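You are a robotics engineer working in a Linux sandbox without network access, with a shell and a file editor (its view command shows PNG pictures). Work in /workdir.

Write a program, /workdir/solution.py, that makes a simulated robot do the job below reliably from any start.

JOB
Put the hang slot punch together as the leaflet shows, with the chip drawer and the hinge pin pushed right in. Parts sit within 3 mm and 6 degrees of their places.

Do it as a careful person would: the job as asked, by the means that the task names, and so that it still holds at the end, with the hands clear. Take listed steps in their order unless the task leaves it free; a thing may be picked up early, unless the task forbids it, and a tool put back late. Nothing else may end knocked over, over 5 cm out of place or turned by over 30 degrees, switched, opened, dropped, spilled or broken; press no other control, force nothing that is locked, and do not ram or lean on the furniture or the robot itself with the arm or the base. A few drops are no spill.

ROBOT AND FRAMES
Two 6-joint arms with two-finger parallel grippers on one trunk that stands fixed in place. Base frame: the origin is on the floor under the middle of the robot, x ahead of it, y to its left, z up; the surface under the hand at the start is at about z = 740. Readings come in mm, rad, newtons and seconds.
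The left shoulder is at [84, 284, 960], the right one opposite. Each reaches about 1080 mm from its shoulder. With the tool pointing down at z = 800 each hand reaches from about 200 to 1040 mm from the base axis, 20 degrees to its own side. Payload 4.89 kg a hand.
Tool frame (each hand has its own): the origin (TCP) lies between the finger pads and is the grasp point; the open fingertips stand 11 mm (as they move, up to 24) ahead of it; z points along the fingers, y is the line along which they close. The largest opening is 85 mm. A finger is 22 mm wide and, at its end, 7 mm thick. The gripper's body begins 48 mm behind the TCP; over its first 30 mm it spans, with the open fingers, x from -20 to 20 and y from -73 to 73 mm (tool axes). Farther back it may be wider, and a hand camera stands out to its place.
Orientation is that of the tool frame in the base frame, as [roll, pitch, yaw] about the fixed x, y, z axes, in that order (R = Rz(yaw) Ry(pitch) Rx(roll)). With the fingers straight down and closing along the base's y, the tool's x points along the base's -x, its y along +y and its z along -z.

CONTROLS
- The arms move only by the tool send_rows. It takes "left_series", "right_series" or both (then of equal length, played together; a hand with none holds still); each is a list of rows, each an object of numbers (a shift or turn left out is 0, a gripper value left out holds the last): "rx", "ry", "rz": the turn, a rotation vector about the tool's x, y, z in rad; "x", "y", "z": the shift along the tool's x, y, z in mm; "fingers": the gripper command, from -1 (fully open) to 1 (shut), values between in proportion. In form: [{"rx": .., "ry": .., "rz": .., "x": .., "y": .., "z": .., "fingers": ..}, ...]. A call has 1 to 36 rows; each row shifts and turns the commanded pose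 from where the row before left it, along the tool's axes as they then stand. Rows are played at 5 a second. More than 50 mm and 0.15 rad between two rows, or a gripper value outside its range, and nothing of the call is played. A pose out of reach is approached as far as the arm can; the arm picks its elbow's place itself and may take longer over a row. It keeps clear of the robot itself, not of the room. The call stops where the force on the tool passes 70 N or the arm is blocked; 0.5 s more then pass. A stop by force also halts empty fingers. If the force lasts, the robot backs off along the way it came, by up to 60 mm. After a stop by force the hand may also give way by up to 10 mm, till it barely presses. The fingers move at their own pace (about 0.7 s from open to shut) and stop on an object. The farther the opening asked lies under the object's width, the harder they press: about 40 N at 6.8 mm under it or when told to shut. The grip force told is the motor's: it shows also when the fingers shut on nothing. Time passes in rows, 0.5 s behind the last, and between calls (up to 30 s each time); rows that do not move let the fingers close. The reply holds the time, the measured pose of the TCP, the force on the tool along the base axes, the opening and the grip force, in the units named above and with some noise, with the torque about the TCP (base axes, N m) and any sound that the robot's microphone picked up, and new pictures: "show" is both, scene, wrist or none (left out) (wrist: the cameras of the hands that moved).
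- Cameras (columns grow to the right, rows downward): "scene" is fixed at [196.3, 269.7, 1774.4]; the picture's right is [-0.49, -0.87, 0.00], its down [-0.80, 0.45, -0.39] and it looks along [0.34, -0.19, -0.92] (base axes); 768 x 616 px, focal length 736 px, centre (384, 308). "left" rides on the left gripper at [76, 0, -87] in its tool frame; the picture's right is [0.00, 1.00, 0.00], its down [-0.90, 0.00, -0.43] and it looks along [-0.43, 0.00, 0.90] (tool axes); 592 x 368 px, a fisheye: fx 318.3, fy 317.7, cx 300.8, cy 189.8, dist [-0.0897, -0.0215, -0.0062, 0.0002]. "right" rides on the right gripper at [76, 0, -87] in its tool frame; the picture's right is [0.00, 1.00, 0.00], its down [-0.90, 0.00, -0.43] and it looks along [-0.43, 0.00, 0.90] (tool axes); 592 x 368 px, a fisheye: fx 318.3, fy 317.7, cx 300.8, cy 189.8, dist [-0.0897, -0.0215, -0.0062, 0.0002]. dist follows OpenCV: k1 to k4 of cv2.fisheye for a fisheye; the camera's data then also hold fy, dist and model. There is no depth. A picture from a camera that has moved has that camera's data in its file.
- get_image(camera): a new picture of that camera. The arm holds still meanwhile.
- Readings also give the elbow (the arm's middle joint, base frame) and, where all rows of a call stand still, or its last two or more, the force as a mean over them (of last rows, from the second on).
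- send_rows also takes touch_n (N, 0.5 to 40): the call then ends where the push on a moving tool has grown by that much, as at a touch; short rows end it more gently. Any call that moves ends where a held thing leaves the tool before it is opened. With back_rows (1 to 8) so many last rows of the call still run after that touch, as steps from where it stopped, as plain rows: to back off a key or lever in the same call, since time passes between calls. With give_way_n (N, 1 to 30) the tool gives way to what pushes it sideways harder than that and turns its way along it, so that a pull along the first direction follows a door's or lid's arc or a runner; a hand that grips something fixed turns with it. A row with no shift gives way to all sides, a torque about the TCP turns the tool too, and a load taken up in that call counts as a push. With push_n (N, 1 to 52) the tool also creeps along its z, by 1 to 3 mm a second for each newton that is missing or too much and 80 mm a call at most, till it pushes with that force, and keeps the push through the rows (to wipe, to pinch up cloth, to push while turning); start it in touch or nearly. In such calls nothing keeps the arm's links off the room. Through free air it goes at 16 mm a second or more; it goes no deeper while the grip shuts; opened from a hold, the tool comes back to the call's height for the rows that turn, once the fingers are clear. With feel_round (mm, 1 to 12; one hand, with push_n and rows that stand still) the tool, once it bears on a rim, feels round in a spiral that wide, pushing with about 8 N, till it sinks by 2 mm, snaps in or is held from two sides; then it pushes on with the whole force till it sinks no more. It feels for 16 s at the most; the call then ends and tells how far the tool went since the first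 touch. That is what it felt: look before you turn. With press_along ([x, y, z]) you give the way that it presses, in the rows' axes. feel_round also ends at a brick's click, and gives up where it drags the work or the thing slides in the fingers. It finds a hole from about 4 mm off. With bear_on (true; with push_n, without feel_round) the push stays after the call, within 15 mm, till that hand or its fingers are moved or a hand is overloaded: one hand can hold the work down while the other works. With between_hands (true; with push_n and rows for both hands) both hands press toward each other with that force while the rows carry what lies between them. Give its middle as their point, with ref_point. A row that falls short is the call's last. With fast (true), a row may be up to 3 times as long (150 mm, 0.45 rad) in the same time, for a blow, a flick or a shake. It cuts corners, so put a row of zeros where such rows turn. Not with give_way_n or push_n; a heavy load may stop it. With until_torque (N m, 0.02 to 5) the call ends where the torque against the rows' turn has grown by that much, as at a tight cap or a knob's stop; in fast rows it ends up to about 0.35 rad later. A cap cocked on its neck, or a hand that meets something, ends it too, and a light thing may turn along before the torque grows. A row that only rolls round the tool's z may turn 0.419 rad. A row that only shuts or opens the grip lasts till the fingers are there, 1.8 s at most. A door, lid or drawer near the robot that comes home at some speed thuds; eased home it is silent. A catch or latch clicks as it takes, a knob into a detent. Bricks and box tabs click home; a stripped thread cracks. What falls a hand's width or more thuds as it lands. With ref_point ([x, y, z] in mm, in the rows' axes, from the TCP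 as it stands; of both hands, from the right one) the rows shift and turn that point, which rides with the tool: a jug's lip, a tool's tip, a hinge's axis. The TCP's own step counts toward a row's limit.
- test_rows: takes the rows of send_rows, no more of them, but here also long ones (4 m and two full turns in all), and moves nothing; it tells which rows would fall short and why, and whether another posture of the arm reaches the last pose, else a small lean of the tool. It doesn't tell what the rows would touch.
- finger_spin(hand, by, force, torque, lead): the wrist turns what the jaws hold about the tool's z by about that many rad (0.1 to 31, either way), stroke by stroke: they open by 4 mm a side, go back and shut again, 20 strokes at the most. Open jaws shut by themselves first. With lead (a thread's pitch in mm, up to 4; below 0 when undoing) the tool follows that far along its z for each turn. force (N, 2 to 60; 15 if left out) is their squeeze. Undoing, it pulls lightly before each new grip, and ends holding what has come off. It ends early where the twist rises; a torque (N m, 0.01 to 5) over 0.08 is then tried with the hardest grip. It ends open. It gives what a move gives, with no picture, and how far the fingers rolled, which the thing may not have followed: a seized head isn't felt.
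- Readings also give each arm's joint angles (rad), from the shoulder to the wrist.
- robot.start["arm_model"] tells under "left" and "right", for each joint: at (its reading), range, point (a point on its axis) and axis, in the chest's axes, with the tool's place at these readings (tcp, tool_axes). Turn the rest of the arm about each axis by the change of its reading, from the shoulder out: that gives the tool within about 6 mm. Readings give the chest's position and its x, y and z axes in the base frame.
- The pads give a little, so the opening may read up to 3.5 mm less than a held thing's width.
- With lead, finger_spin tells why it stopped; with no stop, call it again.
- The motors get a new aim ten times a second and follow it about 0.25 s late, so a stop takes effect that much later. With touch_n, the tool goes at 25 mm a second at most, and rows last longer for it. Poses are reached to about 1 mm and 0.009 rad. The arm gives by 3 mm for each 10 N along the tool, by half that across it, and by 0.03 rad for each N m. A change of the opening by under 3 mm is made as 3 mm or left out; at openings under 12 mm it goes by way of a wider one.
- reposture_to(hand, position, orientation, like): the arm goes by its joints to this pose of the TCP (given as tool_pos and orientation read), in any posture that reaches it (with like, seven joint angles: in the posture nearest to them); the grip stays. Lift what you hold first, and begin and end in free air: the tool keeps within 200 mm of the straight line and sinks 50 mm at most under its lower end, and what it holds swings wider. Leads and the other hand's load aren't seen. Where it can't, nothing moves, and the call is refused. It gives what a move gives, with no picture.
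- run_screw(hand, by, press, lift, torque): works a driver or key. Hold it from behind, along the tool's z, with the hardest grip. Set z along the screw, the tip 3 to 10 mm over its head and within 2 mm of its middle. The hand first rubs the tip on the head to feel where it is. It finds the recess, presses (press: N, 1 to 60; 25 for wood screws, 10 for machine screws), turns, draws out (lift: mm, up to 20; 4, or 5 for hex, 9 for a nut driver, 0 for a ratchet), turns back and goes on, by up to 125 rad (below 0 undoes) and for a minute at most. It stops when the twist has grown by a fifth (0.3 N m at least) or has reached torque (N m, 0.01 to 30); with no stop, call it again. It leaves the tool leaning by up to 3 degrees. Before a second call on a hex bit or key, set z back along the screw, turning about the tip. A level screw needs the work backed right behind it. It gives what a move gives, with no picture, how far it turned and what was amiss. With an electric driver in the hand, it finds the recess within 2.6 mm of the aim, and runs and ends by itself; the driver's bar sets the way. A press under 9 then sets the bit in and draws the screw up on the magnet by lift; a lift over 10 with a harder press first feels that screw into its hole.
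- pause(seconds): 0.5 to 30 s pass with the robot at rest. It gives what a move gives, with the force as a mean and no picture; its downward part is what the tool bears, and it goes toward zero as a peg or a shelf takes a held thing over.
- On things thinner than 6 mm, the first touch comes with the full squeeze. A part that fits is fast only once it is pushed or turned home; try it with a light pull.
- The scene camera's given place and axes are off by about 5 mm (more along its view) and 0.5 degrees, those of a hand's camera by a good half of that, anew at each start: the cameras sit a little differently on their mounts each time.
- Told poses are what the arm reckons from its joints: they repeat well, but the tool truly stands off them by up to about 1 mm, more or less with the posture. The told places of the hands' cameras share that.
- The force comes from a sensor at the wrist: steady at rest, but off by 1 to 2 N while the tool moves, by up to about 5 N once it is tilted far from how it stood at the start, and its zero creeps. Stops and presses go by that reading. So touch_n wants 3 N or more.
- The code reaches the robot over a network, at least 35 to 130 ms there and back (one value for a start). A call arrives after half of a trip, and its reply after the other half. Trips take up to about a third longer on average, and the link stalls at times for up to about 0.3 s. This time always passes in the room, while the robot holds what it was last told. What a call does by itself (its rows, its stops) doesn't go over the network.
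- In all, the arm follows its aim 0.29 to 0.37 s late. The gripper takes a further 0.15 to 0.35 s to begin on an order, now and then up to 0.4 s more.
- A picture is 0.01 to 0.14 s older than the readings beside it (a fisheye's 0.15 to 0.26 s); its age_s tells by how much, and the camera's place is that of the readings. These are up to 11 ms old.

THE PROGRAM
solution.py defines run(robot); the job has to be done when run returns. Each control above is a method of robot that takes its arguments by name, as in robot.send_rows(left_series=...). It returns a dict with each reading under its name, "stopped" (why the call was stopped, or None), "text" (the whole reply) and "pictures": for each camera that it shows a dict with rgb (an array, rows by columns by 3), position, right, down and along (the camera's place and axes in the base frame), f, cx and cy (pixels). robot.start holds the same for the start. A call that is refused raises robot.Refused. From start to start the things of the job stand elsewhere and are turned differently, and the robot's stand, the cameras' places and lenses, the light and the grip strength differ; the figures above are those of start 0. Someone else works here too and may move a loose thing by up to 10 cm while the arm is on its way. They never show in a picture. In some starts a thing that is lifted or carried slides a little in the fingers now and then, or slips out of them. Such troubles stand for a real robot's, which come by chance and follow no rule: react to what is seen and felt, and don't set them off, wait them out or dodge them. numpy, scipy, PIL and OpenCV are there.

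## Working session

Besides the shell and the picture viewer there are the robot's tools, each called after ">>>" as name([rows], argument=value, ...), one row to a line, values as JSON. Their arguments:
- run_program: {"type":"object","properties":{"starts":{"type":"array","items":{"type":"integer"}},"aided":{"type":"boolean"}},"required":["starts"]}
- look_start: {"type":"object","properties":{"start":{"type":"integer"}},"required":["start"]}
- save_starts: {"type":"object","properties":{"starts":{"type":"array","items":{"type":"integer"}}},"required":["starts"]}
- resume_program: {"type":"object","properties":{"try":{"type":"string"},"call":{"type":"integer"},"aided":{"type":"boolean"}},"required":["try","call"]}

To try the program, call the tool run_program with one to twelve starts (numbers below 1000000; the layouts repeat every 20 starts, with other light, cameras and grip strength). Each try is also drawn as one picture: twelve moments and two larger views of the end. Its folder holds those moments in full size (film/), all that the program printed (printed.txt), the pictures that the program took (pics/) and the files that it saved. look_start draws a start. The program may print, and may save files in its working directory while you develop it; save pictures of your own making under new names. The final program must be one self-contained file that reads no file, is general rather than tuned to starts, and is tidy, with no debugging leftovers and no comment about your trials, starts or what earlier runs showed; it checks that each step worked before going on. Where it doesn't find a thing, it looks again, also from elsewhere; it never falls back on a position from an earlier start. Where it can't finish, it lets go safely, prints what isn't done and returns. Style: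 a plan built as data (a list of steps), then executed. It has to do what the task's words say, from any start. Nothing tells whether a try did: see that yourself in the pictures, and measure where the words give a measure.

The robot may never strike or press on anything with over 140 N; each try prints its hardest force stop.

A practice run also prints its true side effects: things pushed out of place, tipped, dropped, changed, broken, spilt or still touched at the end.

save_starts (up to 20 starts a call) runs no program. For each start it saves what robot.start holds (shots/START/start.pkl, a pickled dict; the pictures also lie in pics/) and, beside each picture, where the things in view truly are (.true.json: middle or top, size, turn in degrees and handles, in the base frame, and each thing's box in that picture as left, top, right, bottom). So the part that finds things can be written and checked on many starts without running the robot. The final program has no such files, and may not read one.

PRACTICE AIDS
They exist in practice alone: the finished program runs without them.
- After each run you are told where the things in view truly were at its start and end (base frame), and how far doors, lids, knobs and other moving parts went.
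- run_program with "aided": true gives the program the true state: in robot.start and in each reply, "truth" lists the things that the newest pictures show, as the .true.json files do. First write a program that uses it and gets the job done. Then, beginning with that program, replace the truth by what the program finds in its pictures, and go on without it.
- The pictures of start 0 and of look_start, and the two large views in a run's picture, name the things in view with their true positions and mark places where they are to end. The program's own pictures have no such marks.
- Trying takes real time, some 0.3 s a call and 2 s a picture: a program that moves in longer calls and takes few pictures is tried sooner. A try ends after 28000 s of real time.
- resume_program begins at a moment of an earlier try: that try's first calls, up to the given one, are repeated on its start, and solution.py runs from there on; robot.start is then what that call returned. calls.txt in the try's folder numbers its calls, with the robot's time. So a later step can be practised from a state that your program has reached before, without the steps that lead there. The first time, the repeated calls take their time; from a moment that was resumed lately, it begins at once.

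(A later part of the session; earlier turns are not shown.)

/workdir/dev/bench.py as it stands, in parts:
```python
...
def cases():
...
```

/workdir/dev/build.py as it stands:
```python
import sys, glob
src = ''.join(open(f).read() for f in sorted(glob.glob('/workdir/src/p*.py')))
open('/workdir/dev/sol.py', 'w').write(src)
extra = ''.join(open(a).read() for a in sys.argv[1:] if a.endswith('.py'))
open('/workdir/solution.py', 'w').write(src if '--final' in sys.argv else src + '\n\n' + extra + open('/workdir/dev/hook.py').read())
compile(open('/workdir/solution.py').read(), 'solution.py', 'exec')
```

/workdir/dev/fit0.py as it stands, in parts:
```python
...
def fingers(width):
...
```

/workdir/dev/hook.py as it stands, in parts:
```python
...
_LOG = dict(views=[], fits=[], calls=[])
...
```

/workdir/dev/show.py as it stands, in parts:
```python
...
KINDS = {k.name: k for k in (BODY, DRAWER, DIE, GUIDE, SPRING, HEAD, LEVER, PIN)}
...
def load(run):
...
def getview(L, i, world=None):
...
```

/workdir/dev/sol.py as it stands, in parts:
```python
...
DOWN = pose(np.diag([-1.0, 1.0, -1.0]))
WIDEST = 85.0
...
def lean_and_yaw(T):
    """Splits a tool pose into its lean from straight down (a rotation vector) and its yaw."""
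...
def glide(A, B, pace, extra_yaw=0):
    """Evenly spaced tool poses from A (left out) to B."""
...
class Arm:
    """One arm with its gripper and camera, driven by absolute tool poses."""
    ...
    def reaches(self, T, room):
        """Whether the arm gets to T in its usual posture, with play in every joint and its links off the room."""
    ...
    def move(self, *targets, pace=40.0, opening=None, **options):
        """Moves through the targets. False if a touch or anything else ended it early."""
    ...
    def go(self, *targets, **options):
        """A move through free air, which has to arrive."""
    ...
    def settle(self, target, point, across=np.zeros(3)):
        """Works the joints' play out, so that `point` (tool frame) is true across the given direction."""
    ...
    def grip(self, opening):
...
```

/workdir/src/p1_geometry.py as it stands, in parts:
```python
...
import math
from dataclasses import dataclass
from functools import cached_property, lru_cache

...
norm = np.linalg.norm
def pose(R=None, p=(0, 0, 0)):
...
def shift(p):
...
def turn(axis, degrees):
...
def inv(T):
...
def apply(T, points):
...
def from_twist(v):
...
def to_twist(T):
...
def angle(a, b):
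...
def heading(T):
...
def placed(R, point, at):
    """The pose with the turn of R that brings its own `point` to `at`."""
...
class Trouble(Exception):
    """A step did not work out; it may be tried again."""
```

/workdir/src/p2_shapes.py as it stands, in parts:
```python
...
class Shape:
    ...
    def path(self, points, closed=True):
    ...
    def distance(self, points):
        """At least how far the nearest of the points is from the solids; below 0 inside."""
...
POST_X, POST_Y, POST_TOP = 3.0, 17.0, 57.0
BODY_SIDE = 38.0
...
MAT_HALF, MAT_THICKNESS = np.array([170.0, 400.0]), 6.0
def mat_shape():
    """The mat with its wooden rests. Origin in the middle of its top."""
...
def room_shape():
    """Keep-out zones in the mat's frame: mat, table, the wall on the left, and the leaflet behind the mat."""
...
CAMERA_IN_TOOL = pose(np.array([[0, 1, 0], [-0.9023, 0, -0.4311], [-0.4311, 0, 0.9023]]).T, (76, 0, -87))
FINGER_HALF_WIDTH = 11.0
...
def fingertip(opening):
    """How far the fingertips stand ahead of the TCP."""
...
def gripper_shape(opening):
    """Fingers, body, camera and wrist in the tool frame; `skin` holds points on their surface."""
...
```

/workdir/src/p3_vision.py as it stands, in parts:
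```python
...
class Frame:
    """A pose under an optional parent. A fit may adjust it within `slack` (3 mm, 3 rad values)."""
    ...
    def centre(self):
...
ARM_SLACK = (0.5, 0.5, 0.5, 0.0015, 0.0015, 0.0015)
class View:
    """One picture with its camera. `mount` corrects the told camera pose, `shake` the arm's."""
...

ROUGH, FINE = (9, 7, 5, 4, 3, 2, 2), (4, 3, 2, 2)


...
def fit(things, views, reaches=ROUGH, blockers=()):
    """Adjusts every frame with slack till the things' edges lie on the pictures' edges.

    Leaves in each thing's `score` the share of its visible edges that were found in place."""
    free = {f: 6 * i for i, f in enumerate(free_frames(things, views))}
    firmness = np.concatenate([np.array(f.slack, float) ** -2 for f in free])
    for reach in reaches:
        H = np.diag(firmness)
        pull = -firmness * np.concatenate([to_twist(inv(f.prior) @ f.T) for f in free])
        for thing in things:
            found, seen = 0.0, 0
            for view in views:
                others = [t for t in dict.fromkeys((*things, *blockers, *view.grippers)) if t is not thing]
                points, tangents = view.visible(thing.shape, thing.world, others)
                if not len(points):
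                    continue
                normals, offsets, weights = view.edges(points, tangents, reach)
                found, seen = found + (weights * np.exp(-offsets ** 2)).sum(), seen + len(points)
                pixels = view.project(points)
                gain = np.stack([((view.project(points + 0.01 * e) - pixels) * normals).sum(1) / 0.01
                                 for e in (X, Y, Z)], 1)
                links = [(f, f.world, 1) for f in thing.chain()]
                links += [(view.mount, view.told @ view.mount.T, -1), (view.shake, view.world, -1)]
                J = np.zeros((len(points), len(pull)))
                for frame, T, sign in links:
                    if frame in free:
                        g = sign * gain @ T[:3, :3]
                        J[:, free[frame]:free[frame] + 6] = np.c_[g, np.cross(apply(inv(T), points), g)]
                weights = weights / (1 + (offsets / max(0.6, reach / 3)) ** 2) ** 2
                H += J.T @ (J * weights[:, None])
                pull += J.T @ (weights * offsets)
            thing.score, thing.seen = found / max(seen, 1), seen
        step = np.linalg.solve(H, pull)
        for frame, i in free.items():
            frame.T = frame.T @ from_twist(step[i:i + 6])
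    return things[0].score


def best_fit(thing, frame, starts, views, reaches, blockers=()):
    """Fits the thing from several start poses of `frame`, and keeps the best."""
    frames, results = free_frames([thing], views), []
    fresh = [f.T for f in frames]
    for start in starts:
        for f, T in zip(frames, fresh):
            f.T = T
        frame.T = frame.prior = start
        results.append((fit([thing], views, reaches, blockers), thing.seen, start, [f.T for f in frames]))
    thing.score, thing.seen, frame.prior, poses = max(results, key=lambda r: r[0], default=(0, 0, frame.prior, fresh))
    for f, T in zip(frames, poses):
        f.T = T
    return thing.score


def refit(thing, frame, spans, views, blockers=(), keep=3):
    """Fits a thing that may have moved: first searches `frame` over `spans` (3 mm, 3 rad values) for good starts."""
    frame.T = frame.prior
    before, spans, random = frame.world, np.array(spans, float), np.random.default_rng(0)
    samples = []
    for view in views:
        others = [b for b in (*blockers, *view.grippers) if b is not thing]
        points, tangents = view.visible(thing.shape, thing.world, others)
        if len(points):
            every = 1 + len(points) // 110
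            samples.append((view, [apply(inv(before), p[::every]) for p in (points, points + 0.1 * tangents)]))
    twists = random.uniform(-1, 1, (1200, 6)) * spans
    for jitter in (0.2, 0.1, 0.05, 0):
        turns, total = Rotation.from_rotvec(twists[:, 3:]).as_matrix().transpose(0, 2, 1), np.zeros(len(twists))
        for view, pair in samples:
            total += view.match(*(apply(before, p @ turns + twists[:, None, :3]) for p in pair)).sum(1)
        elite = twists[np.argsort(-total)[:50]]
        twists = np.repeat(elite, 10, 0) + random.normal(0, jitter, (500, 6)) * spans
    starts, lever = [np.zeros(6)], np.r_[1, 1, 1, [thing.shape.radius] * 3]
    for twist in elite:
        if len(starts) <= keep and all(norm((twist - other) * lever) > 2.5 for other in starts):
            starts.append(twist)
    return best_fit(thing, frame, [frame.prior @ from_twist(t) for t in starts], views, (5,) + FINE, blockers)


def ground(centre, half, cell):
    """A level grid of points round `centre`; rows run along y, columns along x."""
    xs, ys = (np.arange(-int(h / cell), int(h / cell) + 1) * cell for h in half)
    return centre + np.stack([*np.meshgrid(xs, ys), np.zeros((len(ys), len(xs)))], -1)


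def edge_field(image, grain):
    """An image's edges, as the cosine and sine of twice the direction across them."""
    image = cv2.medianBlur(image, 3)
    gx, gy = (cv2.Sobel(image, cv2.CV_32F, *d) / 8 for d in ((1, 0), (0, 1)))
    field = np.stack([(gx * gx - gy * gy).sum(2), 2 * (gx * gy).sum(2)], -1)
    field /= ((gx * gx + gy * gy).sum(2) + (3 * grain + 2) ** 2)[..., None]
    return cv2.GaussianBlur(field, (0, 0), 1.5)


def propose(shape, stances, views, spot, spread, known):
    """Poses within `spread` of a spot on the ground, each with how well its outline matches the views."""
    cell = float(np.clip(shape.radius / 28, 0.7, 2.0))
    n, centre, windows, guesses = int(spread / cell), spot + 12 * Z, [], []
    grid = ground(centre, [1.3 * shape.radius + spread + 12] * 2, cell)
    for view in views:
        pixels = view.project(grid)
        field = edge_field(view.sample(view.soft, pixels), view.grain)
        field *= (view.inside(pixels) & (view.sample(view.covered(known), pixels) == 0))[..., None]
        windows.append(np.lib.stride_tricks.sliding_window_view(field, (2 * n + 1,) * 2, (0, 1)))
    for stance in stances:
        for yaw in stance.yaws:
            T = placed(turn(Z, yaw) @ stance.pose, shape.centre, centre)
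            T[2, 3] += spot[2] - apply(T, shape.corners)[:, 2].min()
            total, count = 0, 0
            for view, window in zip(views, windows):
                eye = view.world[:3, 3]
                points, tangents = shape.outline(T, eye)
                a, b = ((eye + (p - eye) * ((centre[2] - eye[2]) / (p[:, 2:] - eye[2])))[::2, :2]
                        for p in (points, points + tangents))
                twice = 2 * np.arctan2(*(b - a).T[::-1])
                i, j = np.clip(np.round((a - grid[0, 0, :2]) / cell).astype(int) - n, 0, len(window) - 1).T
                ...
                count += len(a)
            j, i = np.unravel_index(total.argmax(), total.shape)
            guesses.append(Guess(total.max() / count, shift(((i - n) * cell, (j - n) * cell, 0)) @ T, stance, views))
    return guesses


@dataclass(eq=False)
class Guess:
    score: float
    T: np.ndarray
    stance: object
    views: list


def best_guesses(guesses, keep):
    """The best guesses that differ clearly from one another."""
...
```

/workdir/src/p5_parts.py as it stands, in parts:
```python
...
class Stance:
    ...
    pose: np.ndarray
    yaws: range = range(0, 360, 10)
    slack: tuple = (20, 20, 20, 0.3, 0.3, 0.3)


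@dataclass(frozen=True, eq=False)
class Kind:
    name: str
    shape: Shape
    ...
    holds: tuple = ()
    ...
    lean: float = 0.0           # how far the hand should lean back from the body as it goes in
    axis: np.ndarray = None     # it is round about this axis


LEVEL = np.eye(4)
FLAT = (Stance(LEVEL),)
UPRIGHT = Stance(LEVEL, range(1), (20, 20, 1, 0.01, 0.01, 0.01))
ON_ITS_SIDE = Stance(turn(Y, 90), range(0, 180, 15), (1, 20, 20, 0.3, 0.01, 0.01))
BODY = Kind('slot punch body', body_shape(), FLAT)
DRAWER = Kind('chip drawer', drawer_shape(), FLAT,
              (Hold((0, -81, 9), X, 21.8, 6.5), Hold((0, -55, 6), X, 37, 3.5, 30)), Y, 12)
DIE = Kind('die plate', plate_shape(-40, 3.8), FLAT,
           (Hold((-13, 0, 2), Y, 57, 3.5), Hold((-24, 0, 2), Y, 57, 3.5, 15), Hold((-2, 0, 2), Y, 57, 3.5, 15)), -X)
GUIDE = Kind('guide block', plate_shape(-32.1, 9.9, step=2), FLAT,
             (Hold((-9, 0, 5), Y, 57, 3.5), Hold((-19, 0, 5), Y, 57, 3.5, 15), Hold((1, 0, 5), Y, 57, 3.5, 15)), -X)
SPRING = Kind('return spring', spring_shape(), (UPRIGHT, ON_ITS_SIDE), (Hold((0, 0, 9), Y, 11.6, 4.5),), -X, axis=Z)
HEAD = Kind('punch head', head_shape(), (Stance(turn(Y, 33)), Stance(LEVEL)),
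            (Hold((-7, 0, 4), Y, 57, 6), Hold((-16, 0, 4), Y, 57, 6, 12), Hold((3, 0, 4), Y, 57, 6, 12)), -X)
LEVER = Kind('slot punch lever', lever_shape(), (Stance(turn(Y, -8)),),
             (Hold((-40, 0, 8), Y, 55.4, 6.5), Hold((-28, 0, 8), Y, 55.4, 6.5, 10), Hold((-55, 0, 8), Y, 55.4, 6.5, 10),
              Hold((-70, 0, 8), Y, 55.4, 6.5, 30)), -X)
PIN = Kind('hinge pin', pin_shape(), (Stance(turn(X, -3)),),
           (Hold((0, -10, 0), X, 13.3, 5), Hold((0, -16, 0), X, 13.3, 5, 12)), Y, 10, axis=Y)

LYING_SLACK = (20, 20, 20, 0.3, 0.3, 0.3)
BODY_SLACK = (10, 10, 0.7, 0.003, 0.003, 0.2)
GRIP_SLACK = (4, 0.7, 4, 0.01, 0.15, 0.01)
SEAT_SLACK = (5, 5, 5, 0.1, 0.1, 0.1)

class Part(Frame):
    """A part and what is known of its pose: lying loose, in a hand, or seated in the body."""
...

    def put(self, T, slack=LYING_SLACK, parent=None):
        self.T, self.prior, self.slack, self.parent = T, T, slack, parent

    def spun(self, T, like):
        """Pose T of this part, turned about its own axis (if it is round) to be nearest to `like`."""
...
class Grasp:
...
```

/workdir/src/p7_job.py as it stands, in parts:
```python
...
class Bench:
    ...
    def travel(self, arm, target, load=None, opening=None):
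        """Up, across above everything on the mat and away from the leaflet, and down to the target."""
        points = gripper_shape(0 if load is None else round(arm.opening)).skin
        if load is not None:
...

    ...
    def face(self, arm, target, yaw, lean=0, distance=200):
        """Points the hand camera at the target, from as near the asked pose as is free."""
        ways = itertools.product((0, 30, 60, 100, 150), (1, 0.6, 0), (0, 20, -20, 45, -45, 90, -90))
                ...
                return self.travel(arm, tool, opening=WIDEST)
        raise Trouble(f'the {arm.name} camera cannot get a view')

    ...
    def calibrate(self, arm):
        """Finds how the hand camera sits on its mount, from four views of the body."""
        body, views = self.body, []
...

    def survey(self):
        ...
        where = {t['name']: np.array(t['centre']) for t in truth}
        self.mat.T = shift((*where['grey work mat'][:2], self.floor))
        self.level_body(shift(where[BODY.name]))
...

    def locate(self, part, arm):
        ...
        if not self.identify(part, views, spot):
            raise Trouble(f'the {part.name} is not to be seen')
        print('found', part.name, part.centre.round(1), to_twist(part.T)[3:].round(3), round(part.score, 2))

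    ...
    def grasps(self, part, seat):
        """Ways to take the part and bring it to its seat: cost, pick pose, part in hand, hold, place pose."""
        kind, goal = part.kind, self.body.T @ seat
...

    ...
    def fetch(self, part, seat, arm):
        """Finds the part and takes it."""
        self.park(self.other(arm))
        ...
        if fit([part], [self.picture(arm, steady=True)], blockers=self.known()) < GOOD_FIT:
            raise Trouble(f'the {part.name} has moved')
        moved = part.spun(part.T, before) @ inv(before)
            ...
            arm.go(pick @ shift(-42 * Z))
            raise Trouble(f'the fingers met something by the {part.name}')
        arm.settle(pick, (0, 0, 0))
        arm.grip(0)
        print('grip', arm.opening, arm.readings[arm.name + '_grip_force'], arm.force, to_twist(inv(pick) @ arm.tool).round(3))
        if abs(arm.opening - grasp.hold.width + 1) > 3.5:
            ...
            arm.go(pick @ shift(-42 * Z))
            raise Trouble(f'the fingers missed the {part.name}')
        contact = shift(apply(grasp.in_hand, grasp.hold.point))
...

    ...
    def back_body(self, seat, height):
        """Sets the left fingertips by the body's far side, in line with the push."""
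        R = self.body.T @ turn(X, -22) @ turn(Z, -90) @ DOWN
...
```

```bash
cd /workdir && cp -r src src_old1 && python3 - <<'E'
import re
p='src/p3_vision.py'; s=open(p).read()
s=s.replace('''    Leaves in each thing's `score` the share of its visible edges that were found in place."""''',
'''    Leaves in each thing's `score` the share of its visible edges that were found in place,
    and in `scores` that share view by view."""''')
s=s.replace('''            found, seen = 0.0, 0
            for view in views:
                others''','''            found, seen = np.zeros((2, len(views)))
            for k, view in enumerate(views):
                others''')
s=s.replace('''                found, seen = found + (weights * np.exp(-offsets ** 2)).sum(), seen + len(points)
''','''                found[k], seen[k] = weights @ np.exp(-offsets ** 2), len(points)
''')
s=s.replace('''            thing.score, thing.seen = found / max(seen, 1), seen
''','''            thing.score, thing.scores = found.sum() / max(seen.sum(), FEWEST), found / np.maximum(seen, FEWEST)
''')
s=s.replace('''ROUGH, FINE = (9, 7, 5, 4, 3, 2, 2), (4, 3, 2, 2)
''','''ROUGH, FINE = (9, 7, 5, 4, 3, 2, 2), (4, 3, 2, 2)     # how far (px) each round of a fit looks for an edge
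FEWEST = 25                                             # edge samples; seeing fewer counts against a fit
''')
s=s.replace('''blockers), thing.seen, start,''','''blockers), thing.scores, start,''')
s=s.replace('''    thing.score, thing.seen, frame.prior, poses = max(results, key=lambda r: r[0], default=(0, 0, frame.prior, fresh))''',
'''    thing.score, thing.scores, frame.prior, poses = max(results, key=lambda r: r[0])''')
s=s.replace('''def refit(thing, frame, spans, views, blockers=(), keep=3):
    """Fits a thing that may have moved: first searches `frame` over `spans` (3 mm, 3 rad values) for good starts."""
    frame.T = frame.prior
    before, spans, random = frame.world, np.array(spans, float), np.random.default_rng(0)''',
'''def refit(thing, frame, spans, views, blockers=(), pivot=(0, 0, 0), keep=3):
    """Fits a thing that may have moved: first searches `frame` over `spans` (3 mm, 3 rad values) for good starts."""
    frame.T, pivot = frame.prior, shift(pivot)
    before, spans, random = frame.world @ pivot, np.array(spans, float), np.random.default_rng(0)''')
s=s.replace('''    return best_fit(thing, frame, [frame.prior @ from_twist(t) for t in starts], views, (5,) + FINE, blockers)''',
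'''    starts = [frame.prior @ pivot @ from_twist(twist) @ inv(pivot) for twist in starts]
    return best_fit(thing, frame, starts, views, (5,) + FINE, blockers)''')
s=s.replace('def ground(centre','def lattice(centre').replace('grid = ground(','grid = lattice(')
s=s.replace('''    return cv2.GaussianBlur(field, (0, 0), 1.5)


def propose''','''    return cv2.GaussianBlur(field, (0, 0), 1.5)


@dataclass(eq=False)
class Guess:
    score: float
    T: np.ndarray
    stance: object


def propose''')
s=s.replace('''@ T, stance, views))
    return guesses


@dataclass(eq=False)
class Guess:
    score: float
    T: np.ndarray
    stance: object
    views: list
''','''@ T, stance))
    return guesses
''')
open(p,'w').write(s)

p='src/p5_parts.py'; s=open(p).read()
s=s.replace('''    slack: tuple = (20, 20, 20, 0.3, 0.3, 0.3)
''','''    slack: tuple = (20, 20, 20, 0.3, 0.3, 0.3)

    @property
    def spans(self):
        return np.minimum(self.slack, (5, 5, 9, 0.15, 0.15, 0.1))
''')
s=s.replace("range(1), (20, 20, 1, 0.01, 0.01, 0.01))","range(1), (20, 20, 0.5, 0.002, 0.002, 0.002))")
s=s.replace("range(0, 180, 15), (1, 20, 20, 0.3, 0.01, 0.01))","range(0, 180, 15), (0.5, 20, 20, 0.3, 0.002, 0.002))")
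s=s.replace('''LYING_SLACK = (20, 20, 20, 0.3, 0.3, 0.3)
''','')
s=s.replace("def put(self, T, slack=LYING_SLACK, parent=None):","def put(self, T, slack=None, parent=None):")
open(p,'w').write(s)
E
rm src/p7_job.py
cat > src/p6_bench.py <<'E'
# --------------------------------------------------------------------------------- the bench

TABLE_HEIGHT = 740.0
TRAVEL_HEIGHT = 84.0    # above the mat: clear of the finished punch
GOOD_FIT = 0.4


class Bench:
    """The two arms, what is known of the things on the table, and the ways to move and look among them."""

    def __init__(self, robot):
        self.robot, self.readings = robot, dict(robot.start)
        self.left, self.right = self.arms = [Arm(robot, self.readings, name) for name in ('left', 'right')]
        self.body, self.parts = Part(BODY), []
        self.mat = Frame(None, shape=mat_shape())
        self.room = Frame(np.eye(4), parent=self.mat, shape=room_shape())
        self.floor = TABLE_HEIGHT + MAT_THICKNESS

    def known(self, but=None):
        return [t for t in (self.body, self.mat, *self.parts) if t.T is not None and t is not but]

    def other(self, arm):
        return self.right if arm is self.left else self.left

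    def nearer(self, spot):
        return self.left if spot[1] > self.body.centre[1] else self.right

    def clearance(self, tool, opening, things):
        skin = apply(tool, gripper_shape(round(opening)).skin)
        return min(t.shape.distance(apply(inv(t.world), skin)) for t in things)

    def travel(self, arm, target, load=None, opening=None):
        """Up, across above everything on the mat and away from the leaflet, and down to the target."""
        points = gripper_shape(0 if load is None else round(arm.opening)).skin
        if load is not None:
            points = np.vstack([points, apply(load.parent.T @ load.T, load.shape.corners)])
        hang = max(-(points @ T[2, :3]).min() for T in [arm.aim, *glide(arm.aim, target, 100)])
        height = self.floor + TRAVEL_HEIGHT + hang
        start, end = (shift(max(0, height - T[2, 3]) * Z) @ T for T in (arm.aim, target))
        if start[2, 3] > end[2, 3] + 100:
            end = shift((start[2, 3] - end[2, 3]) * Z) @ end
        via = []
        if angle(start[:3, 0], end[:3, 0]) > 30:
            via = [shift(min(0, self.mat.T[0, 3] + 60 - T[0, 3]) * X) @ T for T in (start, end)]
        arm.go(start, *via, end, target, pace=45 if load is None else 28, opening=opening)

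    def park(self, arm):
        spot = (430, self.mat.T[1, 3] + arm.side * 350, self.floor + 300)
        if norm(arm.aim[:3, 3] - spot) > 5:
            self.travel(arm, shift(spot) @ DOWN)

    def picture(self, arm, shake=ARM_SLACK):
        view = View(self.robot.get_image(camera=arm.name)['pictures'][arm.name], arm.mount,
                    [a.gripper for a in self.arms])
        view.shake.slack = shake
        return view

    def face(self, arm, target, yaw, lean=0, distance=200):
        """Points the hand camera at the target, from as near the asked pose as is free."""
        ways = itertools.product((0, 30, 60, 100, 150), (1, 0.6, 0), (0, 20, -20, 45, -45, 90, -90))
        for more, share, veer in sorted(ways, key=lambda w: w[0] + 150 * (1 - w[1]) + 1.5 * abs(w[2])):
            R = turn(Z, yaw + veer) @ DOWN @ turn(Y, lean * share)
            tool = placed(R, apply(CAMERA_IN_TOOL, (distance + more) * Z), target)
            if (self.clearance(tool, WIDEST, [self.room, self.body]) > 15
                    and self.clearance(tool, WIDEST, [self.other(arm).gripper]) > 35 and arm.reaches(tool, self.room)):
                if norm(to_twist(inv(tool) @ arm.aim) * (1, 1, 1, 100, 100, 100)) > 8:
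                    self.travel(arm, tool, opening=WIDEST)
                return
        raise Trouble(f'the {arm.name} camera cannot get a view')

    def look(self, arm, *where):
        self.face(arm, *where)
        return self.picture(arm)

    def level_body(self, T):
        self.body.put(placed(turn(Z, heading(T)), (0, 0, 0), (*T[:2, 3], self.floor)), BODY_SLACK)

    def track_body(self, views):
        """Follows the body, which stands loose, in new views."""
        self.level_body(self.body.T)
        if refit(self.body, self.body, (14, 14, 0, 0, 0, 0.14), views, self.known()) < GOOD_FIT:
            raise Trouble('the body is not where it was')

    def calibrate(self, arm):
        """Finds how the hand camera sits on its mount, from four views of the body."""
        body, views, guess = self.body, [], self.body.T
        for yaw, lean in ((0, 0), (0, 28), (-85 * arm.side, -18), (60 * arm.side, 5)):
            self.face(arm, apply(guess, body.shape.centre), yaw, lean, 190)
            view = self.picture(arm, shake=None)
            body.put(guess, (10, 10, 10, 0.05, 0.05, 0.2))
            refit(body, body, (12, 12, 6, 0, 0, 0.05), [view], self.known())
            view.shake.T, view.shake.slack = inv(view.world) @ guess @ inv(body.T) @ view.world, ARM_SLACK
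            views.append(view)
        arm.mount.slack = (2.5, 2.5, 3.5, 0.005, 0.005, 0.005)
        self.level_body(guess)
        fit([body], views, (3,) + FINE, self.known())
        arm.mount.slack = None
        print('mount', arm.name, to_twist(arm.mount.T).round(4), 'body', to_twist(body.T).round(3), body.scores.round(2))  # debug
        if body.scores.min() < GOOD_FIT:
            arm.mount.T = arm.mount.prior
            raise Trouble(f'the {arm.name} camera does not make out the body')
        self.level_body(body.T)


E
cat > src/p7_search.py <<'E'
# ------------------------------------------------------------------------------ finding parts

class Finder:
    """Finds the parts: roughly in wide views, then exactly in close ones."""

    def __init__(self, bench):
        self.bench = bench

    def floors(self, spot):
        """The heights at which a part may lie at this spot: on the mat or the table, or on a rest."""
        mat = self.bench.mat
        xy = apply(inv(mat.T), spot)[:2]
        tops = [0 if (abs(xy) < MAT_HALF).all() else -MAT_THICKNESS]
        tops += [s[:, 2].max() for s in mat.shape.solids if (s.min(0)[:2] < xy).all() and (xy < s.max(0)[:2]).all()]
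        return mat.T[2, 3] + np.array(tops)

    def identify(self, part, views, spot):
        """Fits the part to close views of a spot; True if it is there."""
        known = self.bench.known(but=part)

        def refined(guess, thorough):
            for view in views:
                view.shake.T = view.shake.prior
            part.put(guess.T, guess.stance.slack)
            if thorough:
                refit(part, part, guess.stance.spans, views, known, part.shape.centre)
            else:
                fit([part], views, ROUGH if part.shape.radius > 20 else FINE, known)
            return Guess(part.scores.min() + part.score, part.T, guess.stance)

        guesses = [guess for floor in self.floors(spot)
                   for guess in propose(part.shape, part.kind.stances, views, np.r_[spot[:2], floor], 20, known)]
        guesses = [refined(guess, False) for guess in best_guesses(guesses, 5)]
        guesses = [refined(guess, True) for guess in best_guesses(guesses, 2)]
        refined(best_guesses(guesses, 1)[0], False)
        print('found', part.name, part.centre.round(1), part.T[:3, 2].round(3), round(heading(part.T)), part.scores.round(2), [round(g.score / 2, 2) for g in guesses])  # debug
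        if part.scores.min() < GOOD_FIT:
            part.put(None)
        return part.T is not None

    def locate(self, part, arm=None):
        """Finds the part's exact pose; gives the arm that looked and its views."""
        bench = self.bench
        for spot in self.spots(part):
            looker = arm or bench.nearer(spot)
            bench.park(bench.other(looker))
            views = [bench.look(looker, spot, yaw, -5, 180) for yaw in (-50, 50)]
            if self.identify(part, views, spot):
                return looker, views
        raise Trouble(f'the {part.name} is not to be seen')


E
cat > src/p8_skills.py <<'E'
# ------------------------------------------------------------------------------ fitting parts

NUDGES = ((0, 0), (0, 0), (1, 0), (-1, 0), (0, 1), (0, -1), (2, 0), (-2, 0))
HOVER = 42.0            # how far short of a part the open fingers wait
FIRM_PUSH = 27.0        # N
WATCHER_SLACK = (1.5, 1.5, 1.5, 0.003, 0.003, 0.003)


class Fitting:
    """One attempt at a step: a hand fetches the part and brings it to its seat while the other hand watches."""
    way = None          # the direction in which the part goes in, in the body's frame
    arm = None

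    def __init__(self, bench, finder, step, part):
        self.bench, self.finder, self.step, self.part = bench, finder, step, part
        self.body, self.grasp = bench.body, None

    @property
    def watcher(self):
        return self.bench.other(self.arm)

    @property
    def holding(self):
        return self.grasp is not None and abs(self.arm.opening - self.grasp.hold.width + 1) < 3.5

    @property
    def in_hand(self):
        return self.part.parent.T @ self.part.T

    def grasps(self):
        """Ways to take the part and bring it to its seat: cost, pick pose, part in hand, hold, place pose."""
        part, body = self.part, self.body.T
        kind, goal = part.kind, body @ self.step.seat
        lying = part.spun(part.T, LEVEL if kind.axis is Z else turn(Z, heading(part.T @ turn(Z, 90)) - 90))
        spins = range(0, 360, 15) if kind.axis is Z else (0,)
        back = -(body @ turn(X, kind.lean))[:3, 2]
        for hold, spin, flip, lean, less in itertools.product(kind.holds, spins, (1, -1), range(-60, 61, 6),
                                                             (0, 1.2, 2.4, 3.6)):
            z = turn(hold.across, lean)[:3, :3] @ -Z
            y = flip * hold.across
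            tool = pose(np.array([np.cross(y, z), y, z]).T, hold.point + z * (hold.depth - less - fingertip(hold.width)))
            pick, place = lying @ turn(Z, spin) @ tool, goal @ tool
            cost = hold.cost + 6 * less + angle(pick[:3, 2], -Z) ** 2 / 90 + angle(place[:3, 2], back) ** 2 / 45
            cost += 40 * (place[:3, 0] @ body[:3, :3] @ kind.camera_side < 0)
            cost += abs(lean_and_yaw(pick)[1]) / 30
            if angle(pick[:3, 2], -Z) < 60:
                yield cost, pick, inv(tool), hold, place

    def choose_grasp(self):
        bench, arm = self.bench, self.arm
        best, near = (math.inf, None), bench.known(but=self.part)
        for cost, pick, in_hand, hold, place in sorted(self.grasps(), key=lambda g: g[0]):
            if cost >= best[0]:
                break
            if bench.clearance(pick, hold.width, [bench.room]) < 1.2:
                continue
            for gap in (7, 4):
                opening = hold.width + 2 * gap
                room = min(bench.clearance(pick @ shift(-back * Z), width, near)
                           for back, width in ((0, hold.width), (0, opening), (20, opening), (HOVER, opening)))
                total = cost + (7 - gap) * 4 + 8 * max(0, 6 - room)
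                if room > 0.5 and total < best[0] and arm.reaches(pick, bench.room) and arm.reaches(place, bench.room):
                    best = (total, Grasp(pick, in_hand, hold, opening))
        if best[1] is None:
            raise Trouble(f'the fingers cannot get at the {self.part.name}')
        return best[1]

    def fetch(self):
        """Finds the part and takes it."""
        bench, part = self.bench, self.part
        self.arm, views = self.finder.locate(part, self.arm)
        arm, grasp, before = self.arm, self.choose_grasp(), part.T
        bench.travel(arm, grasp.pick @ shift(-HOVER * Z), opening=grasp.opening)
        fit([part], views + [bench.picture(arm, shake=None)], (5,) + FINE, bench.known())
        pick = part.spun(part.T, before) @ inv(before) @ grasp.pick
        print('pick', arm.name, pick[:3, 3].round(1), np.round(lean_and_yaw(pick)[0], 2), round(lean_and_yaw(pick)[1]), grasp.hold.point, grasp.opening, 'moved', (pick - grasp.pick)[:3, 3].round(1), part.scores.round(2))  # debug
        if part.scores.min() < 0.75 * GOOD_FIT:
            raise Trouble(f'the {part.name} has moved')
        self.grasp = replace(grasp, pick=pick)
        if not arm.move(pick, pace=5, touch_n=8):
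            raise Trouble(f'the fingers met something by the {part.name}')
        arm.settle(pick, (0, 0, 0))
        miss = to_twist(inv(arm.tool) @ pick) * (1, 0, 1, 0, 1, 0)
        arm.grip(0)
        print('grip', arm.opening, arm.readings[arm.name + '_grip_force'], arm.force, miss.round(3))  # debug
        if not self.holding:
            raise Trouble(f'the fingers missed the {part.name}')
        contact = shift(apply(grasp.in_hand, grasp.hold.point))
        part.put(inv(contact) @ grasp.in_hand, None, Frame(from_twist(miss) @ contact, part.kind.slip, Frame(arm.tool)))

    def watch(self):
        self.bench.face(self.watcher, apply(self.body.T, self.step.focus),
                        heading(self.body.T) - self.watcher.side * self.watch_yaw, -28, 220)

    def two_views(self):
        views = [self.bench.picture(self.arm, shake=None), self.bench.picture(self.watcher, WATCHER_SLACK)]
        self.bench.track_body(views)
        return views

    def measure(self):
        """Measures the held part and the body together."""
        if not self.holding:
            raise Trouble(f'the {self.part.name} has slipped out of the fingers')
        part, contact = self.part, self.part.parent
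        contact.parent.T, contact.prior = self.arm.tool, contact.T
        views, known = self.two_views(), self.bench.known()
        was = contact.T  # debug
        refit(part, contact, np.multiply(contact.slack, (1.5, 0, 1.5, 0, 1, 0)), views, known)
        fit([part, self.body], views, FINE, known)
        print('  measure', part.scores.round(2), 'slip', to_twist(inv(was) @ contact.T).round(3), 'body', self.body.scores.round(2), to_twist(self.body.T).round(3))  # debug

    def line_up(self, offset):
        """Brings the held part to an offset from its seat, looking again after every large correction."""
        arm = self.arm
        self.watch()
        for _ in range(4):
            self.measure()
            ready = self.part.spun(self.body.T @ shift(offset) @ self.step.seat, arm.aim @ self.in_hand) @ inv(self.in_hand)
            off = to_twist(inv(arm.tool @ self.in_hand) @ ready @ self.in_hand)
            arm.settle(ready, apply(self.in_hand, self.step.lead), self.body.T[:3, :3] @ self.way)
            print('  off', off.round(3), 'left', to_twist(inv(ready @ self.in_hand) @ arm.tool @ self.in_hand).round(3))  # debug
            if norm(off * (1, 1, 1, 60, 60, 60) * np.r_[1 - abs(self.way), 1, 1, 1]) < 3:
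                return

    def advance(self, short, force):
        """Moves the held part in, to `short` of its seat or till a touch; gives how far it still is from its seat."""
        arm, way = self.arm, self.body.T[:3, :3] @ self.way

        def gap():
            return (self.body.T @ self.step.seat - arm.tool @ self.in_hand)[:3, 3] @ way

        arm.move(shift((gap() - short) * way) @ arm.aim, pace=2, touch_n=force)
        print('  gap', round(gap(), 1), 'force', arm.force, self.watcher.force, bool(arm.readings['stopped']))  # debug
        if not self.holding:
            raise Trouble(f'the {self.part.name} has slipped out of the fingers')
        return gap()

    def release(self):
        self.arm.grip(self.arm.opening + 10)
        self.grasp = None
        self.part.put(self.step.seat, SEAT_SLACK, self.body)
        self.arm.go(self.arm.aim @ shift(-HOVER * Z), pace=15)

    def inspect(self):
        """How the part, let go, stands off its seat."""
        part, seat = self.part, self.step.seat
        self.watch()
        views = self.two_views()
        part.put(seat, SEAT_SLACK, self.body)
        fit([part, self.body], views, (5,) + FINE, self.bench.known())
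        print('  inspect', part.name, part.scores.round(2), to_twist(inv(seat) @ part.T).round(3), self.body.scores.round(2), to_twist(self.body.T).round(3))  # debug

    def recover(self):
        """Leaves the part lying free and the hand clear of it."""
        arm, grasp, part = self.arm, self.grasp, self.part
        if grasp is None:
            return
        if self.holding and part.parent:
            self.bench.park(self.watcher)
            rest = grasp.pick @ grasp.in_hand @ inv(self.in_hand)
            self.bench.travel(arm, shift(8 * Z) @ rest, part)
            arm.move(shift(-3 * Z) @ rest, pace=2, touch_n=5)
        if arm.opening > 3:
            arm.grip(max(grasp.opening, arm.opening + 8))
        self.grasp = None
        part.put(grasp.pick @ grasp.in_hand)
        arm.go(arm.aim @ shift(-HOVER * Z), pace=15)


class LowerIn(Fitting):
    """Sets a part down on the posts or between the cheeks."""
    way, watch_yaw = -Z, 75

    def perform(self):
        step, bench = self.step, self.bench
        self.fetch()
        bench.travel(self.arm, self.body.T @ shift((step.start + 6) * Z) @ step.seat @ inv(self.in_hand), self.part)
        for dx, dy in NUDGES:
            self.line_up((dx, dy, step.start))
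            ready = self.arm.aim
            if self.advance(-2, 7) < step.enough:
                break
            self.arm.go(ready, pace=5)
        else:
            raise Trouble(f'the {self.part.name} does not go in')
        self.release()
        self.inspect()


class SlideIn(Fitting):
    """Slides a part in from the right and presses it home, while the left hand backs the body."""
    way, watch_yaw = Y, 45

    def back_body(self):
        """Sets the left fingertips by the body's far side, in line with the push."""
        body, (x, _, z) = self.body.T, self.step.focus
        R = body @ turn(X, -22) @ turn(Z, -90) @ DOWN
        tool = placed(R, (-FINGER_HALF_WIDTH, 0, fingertip(10)), apply(body, (x, BODY_SIDE + 0.7, max(z, 15))))
        self.bench.travel(self.watcher, shift(12 * body[:3, 1]) @ tool, opening=10)
        self.watcher.move(tool, pace=3, touch_n=6)

    def unback_body(self):
        self.watcher.go(shift(15 * self.body.T[:3, 1]) @ self.watcher.aim, pace=5)

    def press_home(self, gap):
        """Pushes the part's end with the shut fingers."""
        body, arm, (x, _, z) = self.body.T, self.arm, self.step.focus
        butt = self.step.seat[1, 3] + self.part.shape.corners[:, 1].min()
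        R = body @ turn(X, 15) @ turn(Z, 90) @ DOWN
        home = placed(R, (-FINGER_HALF_WIDTH, 0, fingertip(0)), apply(body, (x, butt, z)))
        behind = shift(-(gap + 18) * body[:3, 1]) @ home
        arm.go(shift(-(gap + 18) * body[:3, 1]) @ arm.aim)
        self.bench.travel(arm, behind, opening=0)
        arm.move(shift(-(gap + 4) * body[:3, 1]) @ home, pace=4)
        arm.move(shift(18 * body[:3, 1]) @ home, pace=1.2, touch_n=FIRM_PUSH)
        print('  push', ((arm.tool[:3, 3] - home[:3, 3]) @ body[:3, 1]).round(1), arm.force, self.watcher.force, self.watcher.tool[:3, 3], arm.readings['stopped'])  # debug
        arm.go(behind, pace=5)

    def perform(self):
        step, bench = self.step, self.bench
        self.arm = bench.right
        self.fetch()
        bench.travel(self.arm, self.body.T @ shift((0, -step.start - 4, 6)) @ step.seat @ inv(self.in_hand), self.part)
        for dx, dz in NUDGES:
            self.line_up((dx, -step.start, dz))
            ready = self.arm.aim
            self.back_body()
            gap = self.advance(7, 10)
            if gap < step.enough:
                break
            self.arm.go(ready, pace=5)
            self.unback_body()
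        else:
            raise Trouble(f'the {self.part.name} does not go in')
        self.release()
        self.press_home(gap)
        self.unback_body()
        bench.face(self.arm, apply(self.body.T, step.focus), heading(self.body.T) + 40, -5, 200)
        self.inspect()


E
cat > src/p9_plan.py <<'E'
# ---------------------------------------------------------------------------------- the plan

@dataclass(frozen=True, eq=False)
class Step:
    """One picture of the leaflet. Poses and points are in the body's frame."""
    kind: Kind
    skill: type
    seat: np.ndarray
    start: float                # the part is lined up this far before its seat
    enough: float               # it is safely in once it is this near its seat
    focus: tuple                # where it goes in
    lead: tuple = (0, 0, 0)     # the point of the part that goes in first, in the part's frame


PLAN = [
    Step(DRAWER, SlideIn, shift((-20.1, 30, 2.3)), 80, 55, (-20.1, -48, 10)),
    Step(DIE, LowerIn, shift((POST_X, 0, 20)), 41, 4, (-5, 0, 45)),
    Step(GUIDE, LowerIn, shift((POST_X, 0, 24)), 37, 3, (-5, 0, 45)),
    Step(SPRING, LowerIn, shift((POST_X, -POST_Y, 34)), 27, 13, (POST_X, -POST_Y, 50)),
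    Step(SPRING, LowerIn, shift((POST_X, POST_Y, 34)), 27, 13, (POST_X, POST_Y, 50)),
    Step(HEAD, LowerIn, shift((POST_X, 0, 50)), 12, 2, (-5, 0, 50)),
    Step(LEVER, LowerIn, shift((45, 0, 60)), 24, 1.5, (15, 0, 60)),
    Step(PIN, SlideIn, shift((45, -BODY_SIDE, 60)), 88, 50, (45, -48, 60), (0, 76, 0)),
]
ATTEMPTS = 4


def run(robot):
    bench = Bench(robot)
    finder = Finder(bench)
    bench.parts = [Part(step.kind) for step in PLAN]
    finder.survey()
    for step, part in zip(PLAN, bench.parts):
        for _ in range(ATTEMPTS):
            print('==', part.name, bench.readings['t'])  # debug
            fitting = step.skill(bench, finder, step, part)
            try:
                fitting.perform()
                break
            except Trouble as trouble:
                print(f'{part.name}: {trouble}')
                fitting.recover()
        else:
            break
    for arm in bench.arms:
        bench.park(arm)
E
python3 - <<'E'
p='/workdir/src/p1_geometry.py'; s=open(p).read()
s=s.replace('from dataclasses import dataclass\n','from dataclasses import dataclass, replace\n'); open(p,'w').write(s)
p='/workdir/src/p5_parts.py'; s=open(p).read()
s=s.replace('''    axis: np.ndarray = None     # it is round about this axis
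''','''    axis: np.ndarray = None     # it is round about this axis
    slip: tuple = (4, 0.7, 4, 0.01, 0.15, 0.01)     # how far it may be off its place in the fingers (tool axes)
''')
s=s.replace("-X, axis=Z)","-X, axis=Z,\n              slip=(1.5, 0.2, 3, 0.002, 0.002, 0.002))")
s=s.replace('''GRIP_SLACK = (4, 0.7, 4, 0.01, 0.15, 0.01)
''','')
open(p,'w').write(s)
E
cat > dev/aided.py <<'E'
def _truth_spots(self, part):
    b = self.bench
    for attempt in range(3):
        if attempt or part.T is None:
            for arm in b.arms: b.park(arm)
            View(b.robot.get_image(camera='scene')['pictures']['scene'], Frame(np.eye(4)))
            things = [t for t in _LOG['truth'] if t['name'] == part.name]
            print('truth', [(t['centre'], t['yaw'], t['tilt']) for t in things])
            things = [t for t in things if not any(p.parent is b.body and p.kind is part.kind and norm(p.centre - t['centre']) < 8 for p in b.parts if p is not part)]
            others = [p for p in b.parts if p is not part and p.kind is part.kind and p.parent is None and p.T is not None]
            things.sort(key=lambda t: -min([norm(p.centre - t['centre']) for p in others], default=0))
            if things: yield np.array(things[0]['centre'], float)
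        else:
            yield part.centre

def _truth_survey(self):
    b = self.bench
    truth = b.robot.start['truth']
    b.mat.T = shift((480, 0, b.floor))
    for arm in b.arms: b.park(arm)
    r = b.robot.get_image(camera='scene')
    View(r['pictures']['scene'], Frame(np.eye(4)))
    truth = list({(t['name'], tuple(t['centre'])): t for t in truth + r['truth']}.values())
    where = {t['name']: np.array(t['centre']) for t in truth}
    b.mat.T = shift((*where['grey work mat'][:2], b.floor))
    b.level_body(shift(where[BODY.name]))
    for arm in b.arms:
        b.calibrate(arm)
        for y in (60, 230, 400):
            b.look(arm, apply(b.mat.T, (0, arm.side * y, 0)), -90 * arm.side, 15, 310)
        b.park(arm)
    for part in b.parts:
        t = [t for t in truth if t['name'] == part.name][[p for p in b.parts if p.kind is part.kind].index(part)]
        yaw = t['yaw'] + YAW0.get(part.name, 0)
        part.put(placed(turn(Z, yaw) @ part.kind.stances[0].pose, part.shape.centre, t['centre']))
        print(part.name, t['centre'], t['yaw'], t['tilt'])
YAW0 = {}
Finder.spots, Finder.survey = _truth_spots, _truth_survey
E
python3 - <<'E'
import pickle,sys
sys.path.insert(0,'/workdir/dev')
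import subprocess; subprocess.run('cd /workdir; python3 dev/build.py dev/aided.py',shell=True)
from show import *
C=pickle.load(open('/workdir/tmp/cases.pkl','rb')); LL={}
import time
class B: pass
for run,idx,name,t,m in C:
    L=LL.setdefault(run,None) or load(run); LL[run]=L
    views=[getview(L,i) for i in idx]
    for v in views: v.mount.T=m
    mt=[x for i in range(3) for x in (L['views'][i]['truth'] or []) if 'mat' in x['name']][0]
    b=B(); b.mat=Frame(shift((*mt['centre'][:2],746)),shape=mat_shape()); b.known=lambda but=None:[b.mat]
    p=Part(KINDS[name]); c=np.array(t['centre'],float); t0=time.time()
    Finder(b).identify(p,views,c+(5,-5,0))
    print('    ',run,c,t['yaw'],t['tilt'],round(time.time()-t0,1))
E
```

```text
found return spring [511.  394.  753.6] [-0.  0.  1.] 0 [0.71 0.72] [np.float64(0.72), np.float64(0.42)]
     8_0 [511. 394. 754.] 81.0 0 0.5
found return spring [643.  236.1 753.5] [-0.  0.  1.] 0 [0.74 0.66] [np.float64(0.68), np.float64(0.43)]
     8_0 [643. 236. 754.] -48.0 0 0.5
found punch head [551.5 518.5 747.3] [-0.129  0.522  0.843] 103 [0.79 0.73] [np.float64(0.74), np.float64(0.28)]
     8_0 [551. 519. 748.] 13.0 33 1.0
found chip drawer [ 465.  -116.3  753.5] [ 0.    -0.005  1.   ] 171 [0.14 0.84] [np.float64(0.31), np.float64(0.25)]
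     8_0 [ 466. -117.  754.] 81.0 0 1.1
found slot punch lever [651.1 -13.5 753.1] [0.132 0.041 0.99 ] -161 [0.84 0.65] [np.float64(0.7), np.float64(0.55)]
     8_0 [652. -14. 753.] 109.0 8 1.2
found hinge pin [ 407.6 -215.1  751. ] [0.179 0.079 0.981] 9 [0.78 0.71] [np.float64(0.74), np.float64(0.43)]
     8_0 [ 408. -216.  751.] -80.0 3 0.8
found return spring [440.7  55.1 753.5] [0. 0. 1.] 0 [0.69 0.67] [np.float64(0.68), np.float64(0.41)]
     8_11 [441.  55. 754.] 132.0 0 0.5
found return spring [531.2 397.5 745.5] [-0.04   0.999 -0.   ] -97 [0.66 0.54] [np.float64(0.57), np.float64(0.47)]
     8_11 [532. 397. 745.] 0.0 90 0.5
found punch head [604.  280.1 752.9] [ 0.524 -0.125  0.842] -14 [0.69 0.74] [np.float64(0.71), np.float64(0.26)]
     8_11 [604. 280. 754.] -104.0 33 1.2
found chip drawer [ 410.3 -112.8  754.7] [-0.002 -0.003  1.   ] 94 [0.86 0.89] [np.float64(0.66), np.float64(0.87)]
     8_11 [ 411. -112.  754.] 4.0 0 1.3
found slot punch lever [651.7 117.9 753.3] [ 0.076 -0.131  0.988] 126 [0.67 0.68] [np.float64(0.67), np.float64(0.48)]
     8_11 [652. 119. 753.] 36.0 8 0.9
found hinge pin [ 467.1 -177.2  751.6] [ 0.051 -0.18   0.982] 120 [0.68 0.73] [np.float64(0.7), np.float64(0.38)]
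     8_11 [ 468. -176.  751.] 30.0 3 0.7
found return spring [540.6 427.6 753.5] [-0.     0.001  1.   ] 0 [0.61 0.64] [np.float64(0.61), np.float64(0.4)]
     8_10 [541. 428. 754.] 107.0 0 0.4
found return spring [575.7 185.8 753.9] [-0.  0.  1.] 0 [0.67 0.6 ] [np.float64(0.62), np.float64(0.36)]
     8_10 [576. 186. 754.] 128.0 0 0.4
found punch head [450.  386.8 763.9] [-0.064  0.012  0.998] 11 [0.71 0.54] [np.float64(0.58), np.float64(0.51)]
     8_10 [450. 387. 765.] -79.0 4 1.0
found chip drawer [ 404.6 -148.4  754.5] [ 0.002 -0.003  1.   ] -50 [0.78 0.84] [np.float64(0.8), np.float64(0.61)]
     8_10 [ 405. -147.  754.] -140.0 0 1.0
found slot punch lever [ 441.6 -339.   750.4] [-0.002 -0.202  0.979] 91 [0.74 0.67] [np.float64(0.69), np.float64(0.41)]
     8_10 [ 442. -337.  750.] 1.0 12 0.8
found hinge pin [ 602.3 -201.5  751.8] [ 0.103 -0.017  0.995] -26 [0.71 0.77] [np.float64(0.73), np.float64(0.29)]
     8_10 [ 602. -200.  751.] -116.0 9 0.7
found return spring [464.9 255.7 753.5] [-0.001  0.     1.   ] 0 [0.69 0.67] [np.float64(0.67), np.float64(0.41)]
     8_6 [465. 256. 754.] 8.0 0 0.5
found return spring [614.1 142.8 753.3] [-0.001  0.     1.   ] 0 [0.72 0.65] [np.float64(0.67), np.float64(0.39)]
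     8_6 [614. 143. 754.] -45.0 0 0.4
found punch head [309.3 191.3 752.5] [-0.164 -0.535  0.829] -81 [0.81 0.78] [np.float64(0.79), np.float64(0.43)]
     8_6 [309. 191. 754.] -179.0 34 0.9
found chip drawer [422.1 -20.6 754.4] [ 0.004 -0.004  1.   ] -174 [0.83 0.87] [np.float64(0.84), np.float64(0.61)]
     8_6 [422. -22. 754.] 96.0 0 1.5
found slot punch lever [ 383.7 -330.7  751.7] [-0.142 -0.137  0.98 ] 13 [0.9  0.65] [np.float64(0.72), np.float64(0.61)]
     8_6 [ 384. -332.  751.] -76.0 11 1.0
found hinge pin [ 339.9 -111.6  745.4] [-0.101 -0.119  0.988] -91 [0.79 0.5 ] [np.float64(0.58), np.float64(0.55)]
     8_6 [ 339. -111.  749.] 176.0 15 0.7
found die plate [444.6 154.  755.8] [-0.005 -0.006  1.   ] 0 [0.66 0.75] [np.float64(0.69), np.float64(0.52)]
     7 [444. 154. 756.] 0 0 0.9
found guide block [558.3 153.9 756.8] [-0.005 -0.001  1.   ] 0 [0.65 0.69] [np.float64(0.67), np.float64(0.46)]
     7 [558. 154. 757.] 0 0 0.8
found return spring [650.2 261.  753.9] [-0. -0.  1.] 0 [0.73 0.69] [np.float64(0.7), np.float64(0.37)]
     7 [650. 261. 754.] 0 0 0.4
found return spring [447.3 212.7 753.7] [-0.  0.  1.] 0 [0.71 0.65] [np.float64(0.66), np.float64(0.39)]
     7 [447. 213. 754.] 0 0 0.4
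```

```bash
cd /workdir && sed -i "s/YAW0.get(part.name, 0)/90/" dev/aided.py && sed -i "s/\[round(g.score \/ 2, 2) for g in guesses\]/np.round([g.score \/ 2 for g in guesses], 2)/" src/p7_search.py && python3 dev/build.py dev/aided.py && python3 -m pyflakes solution.py 2>/dev/null | head
```

```text
(no output)
```

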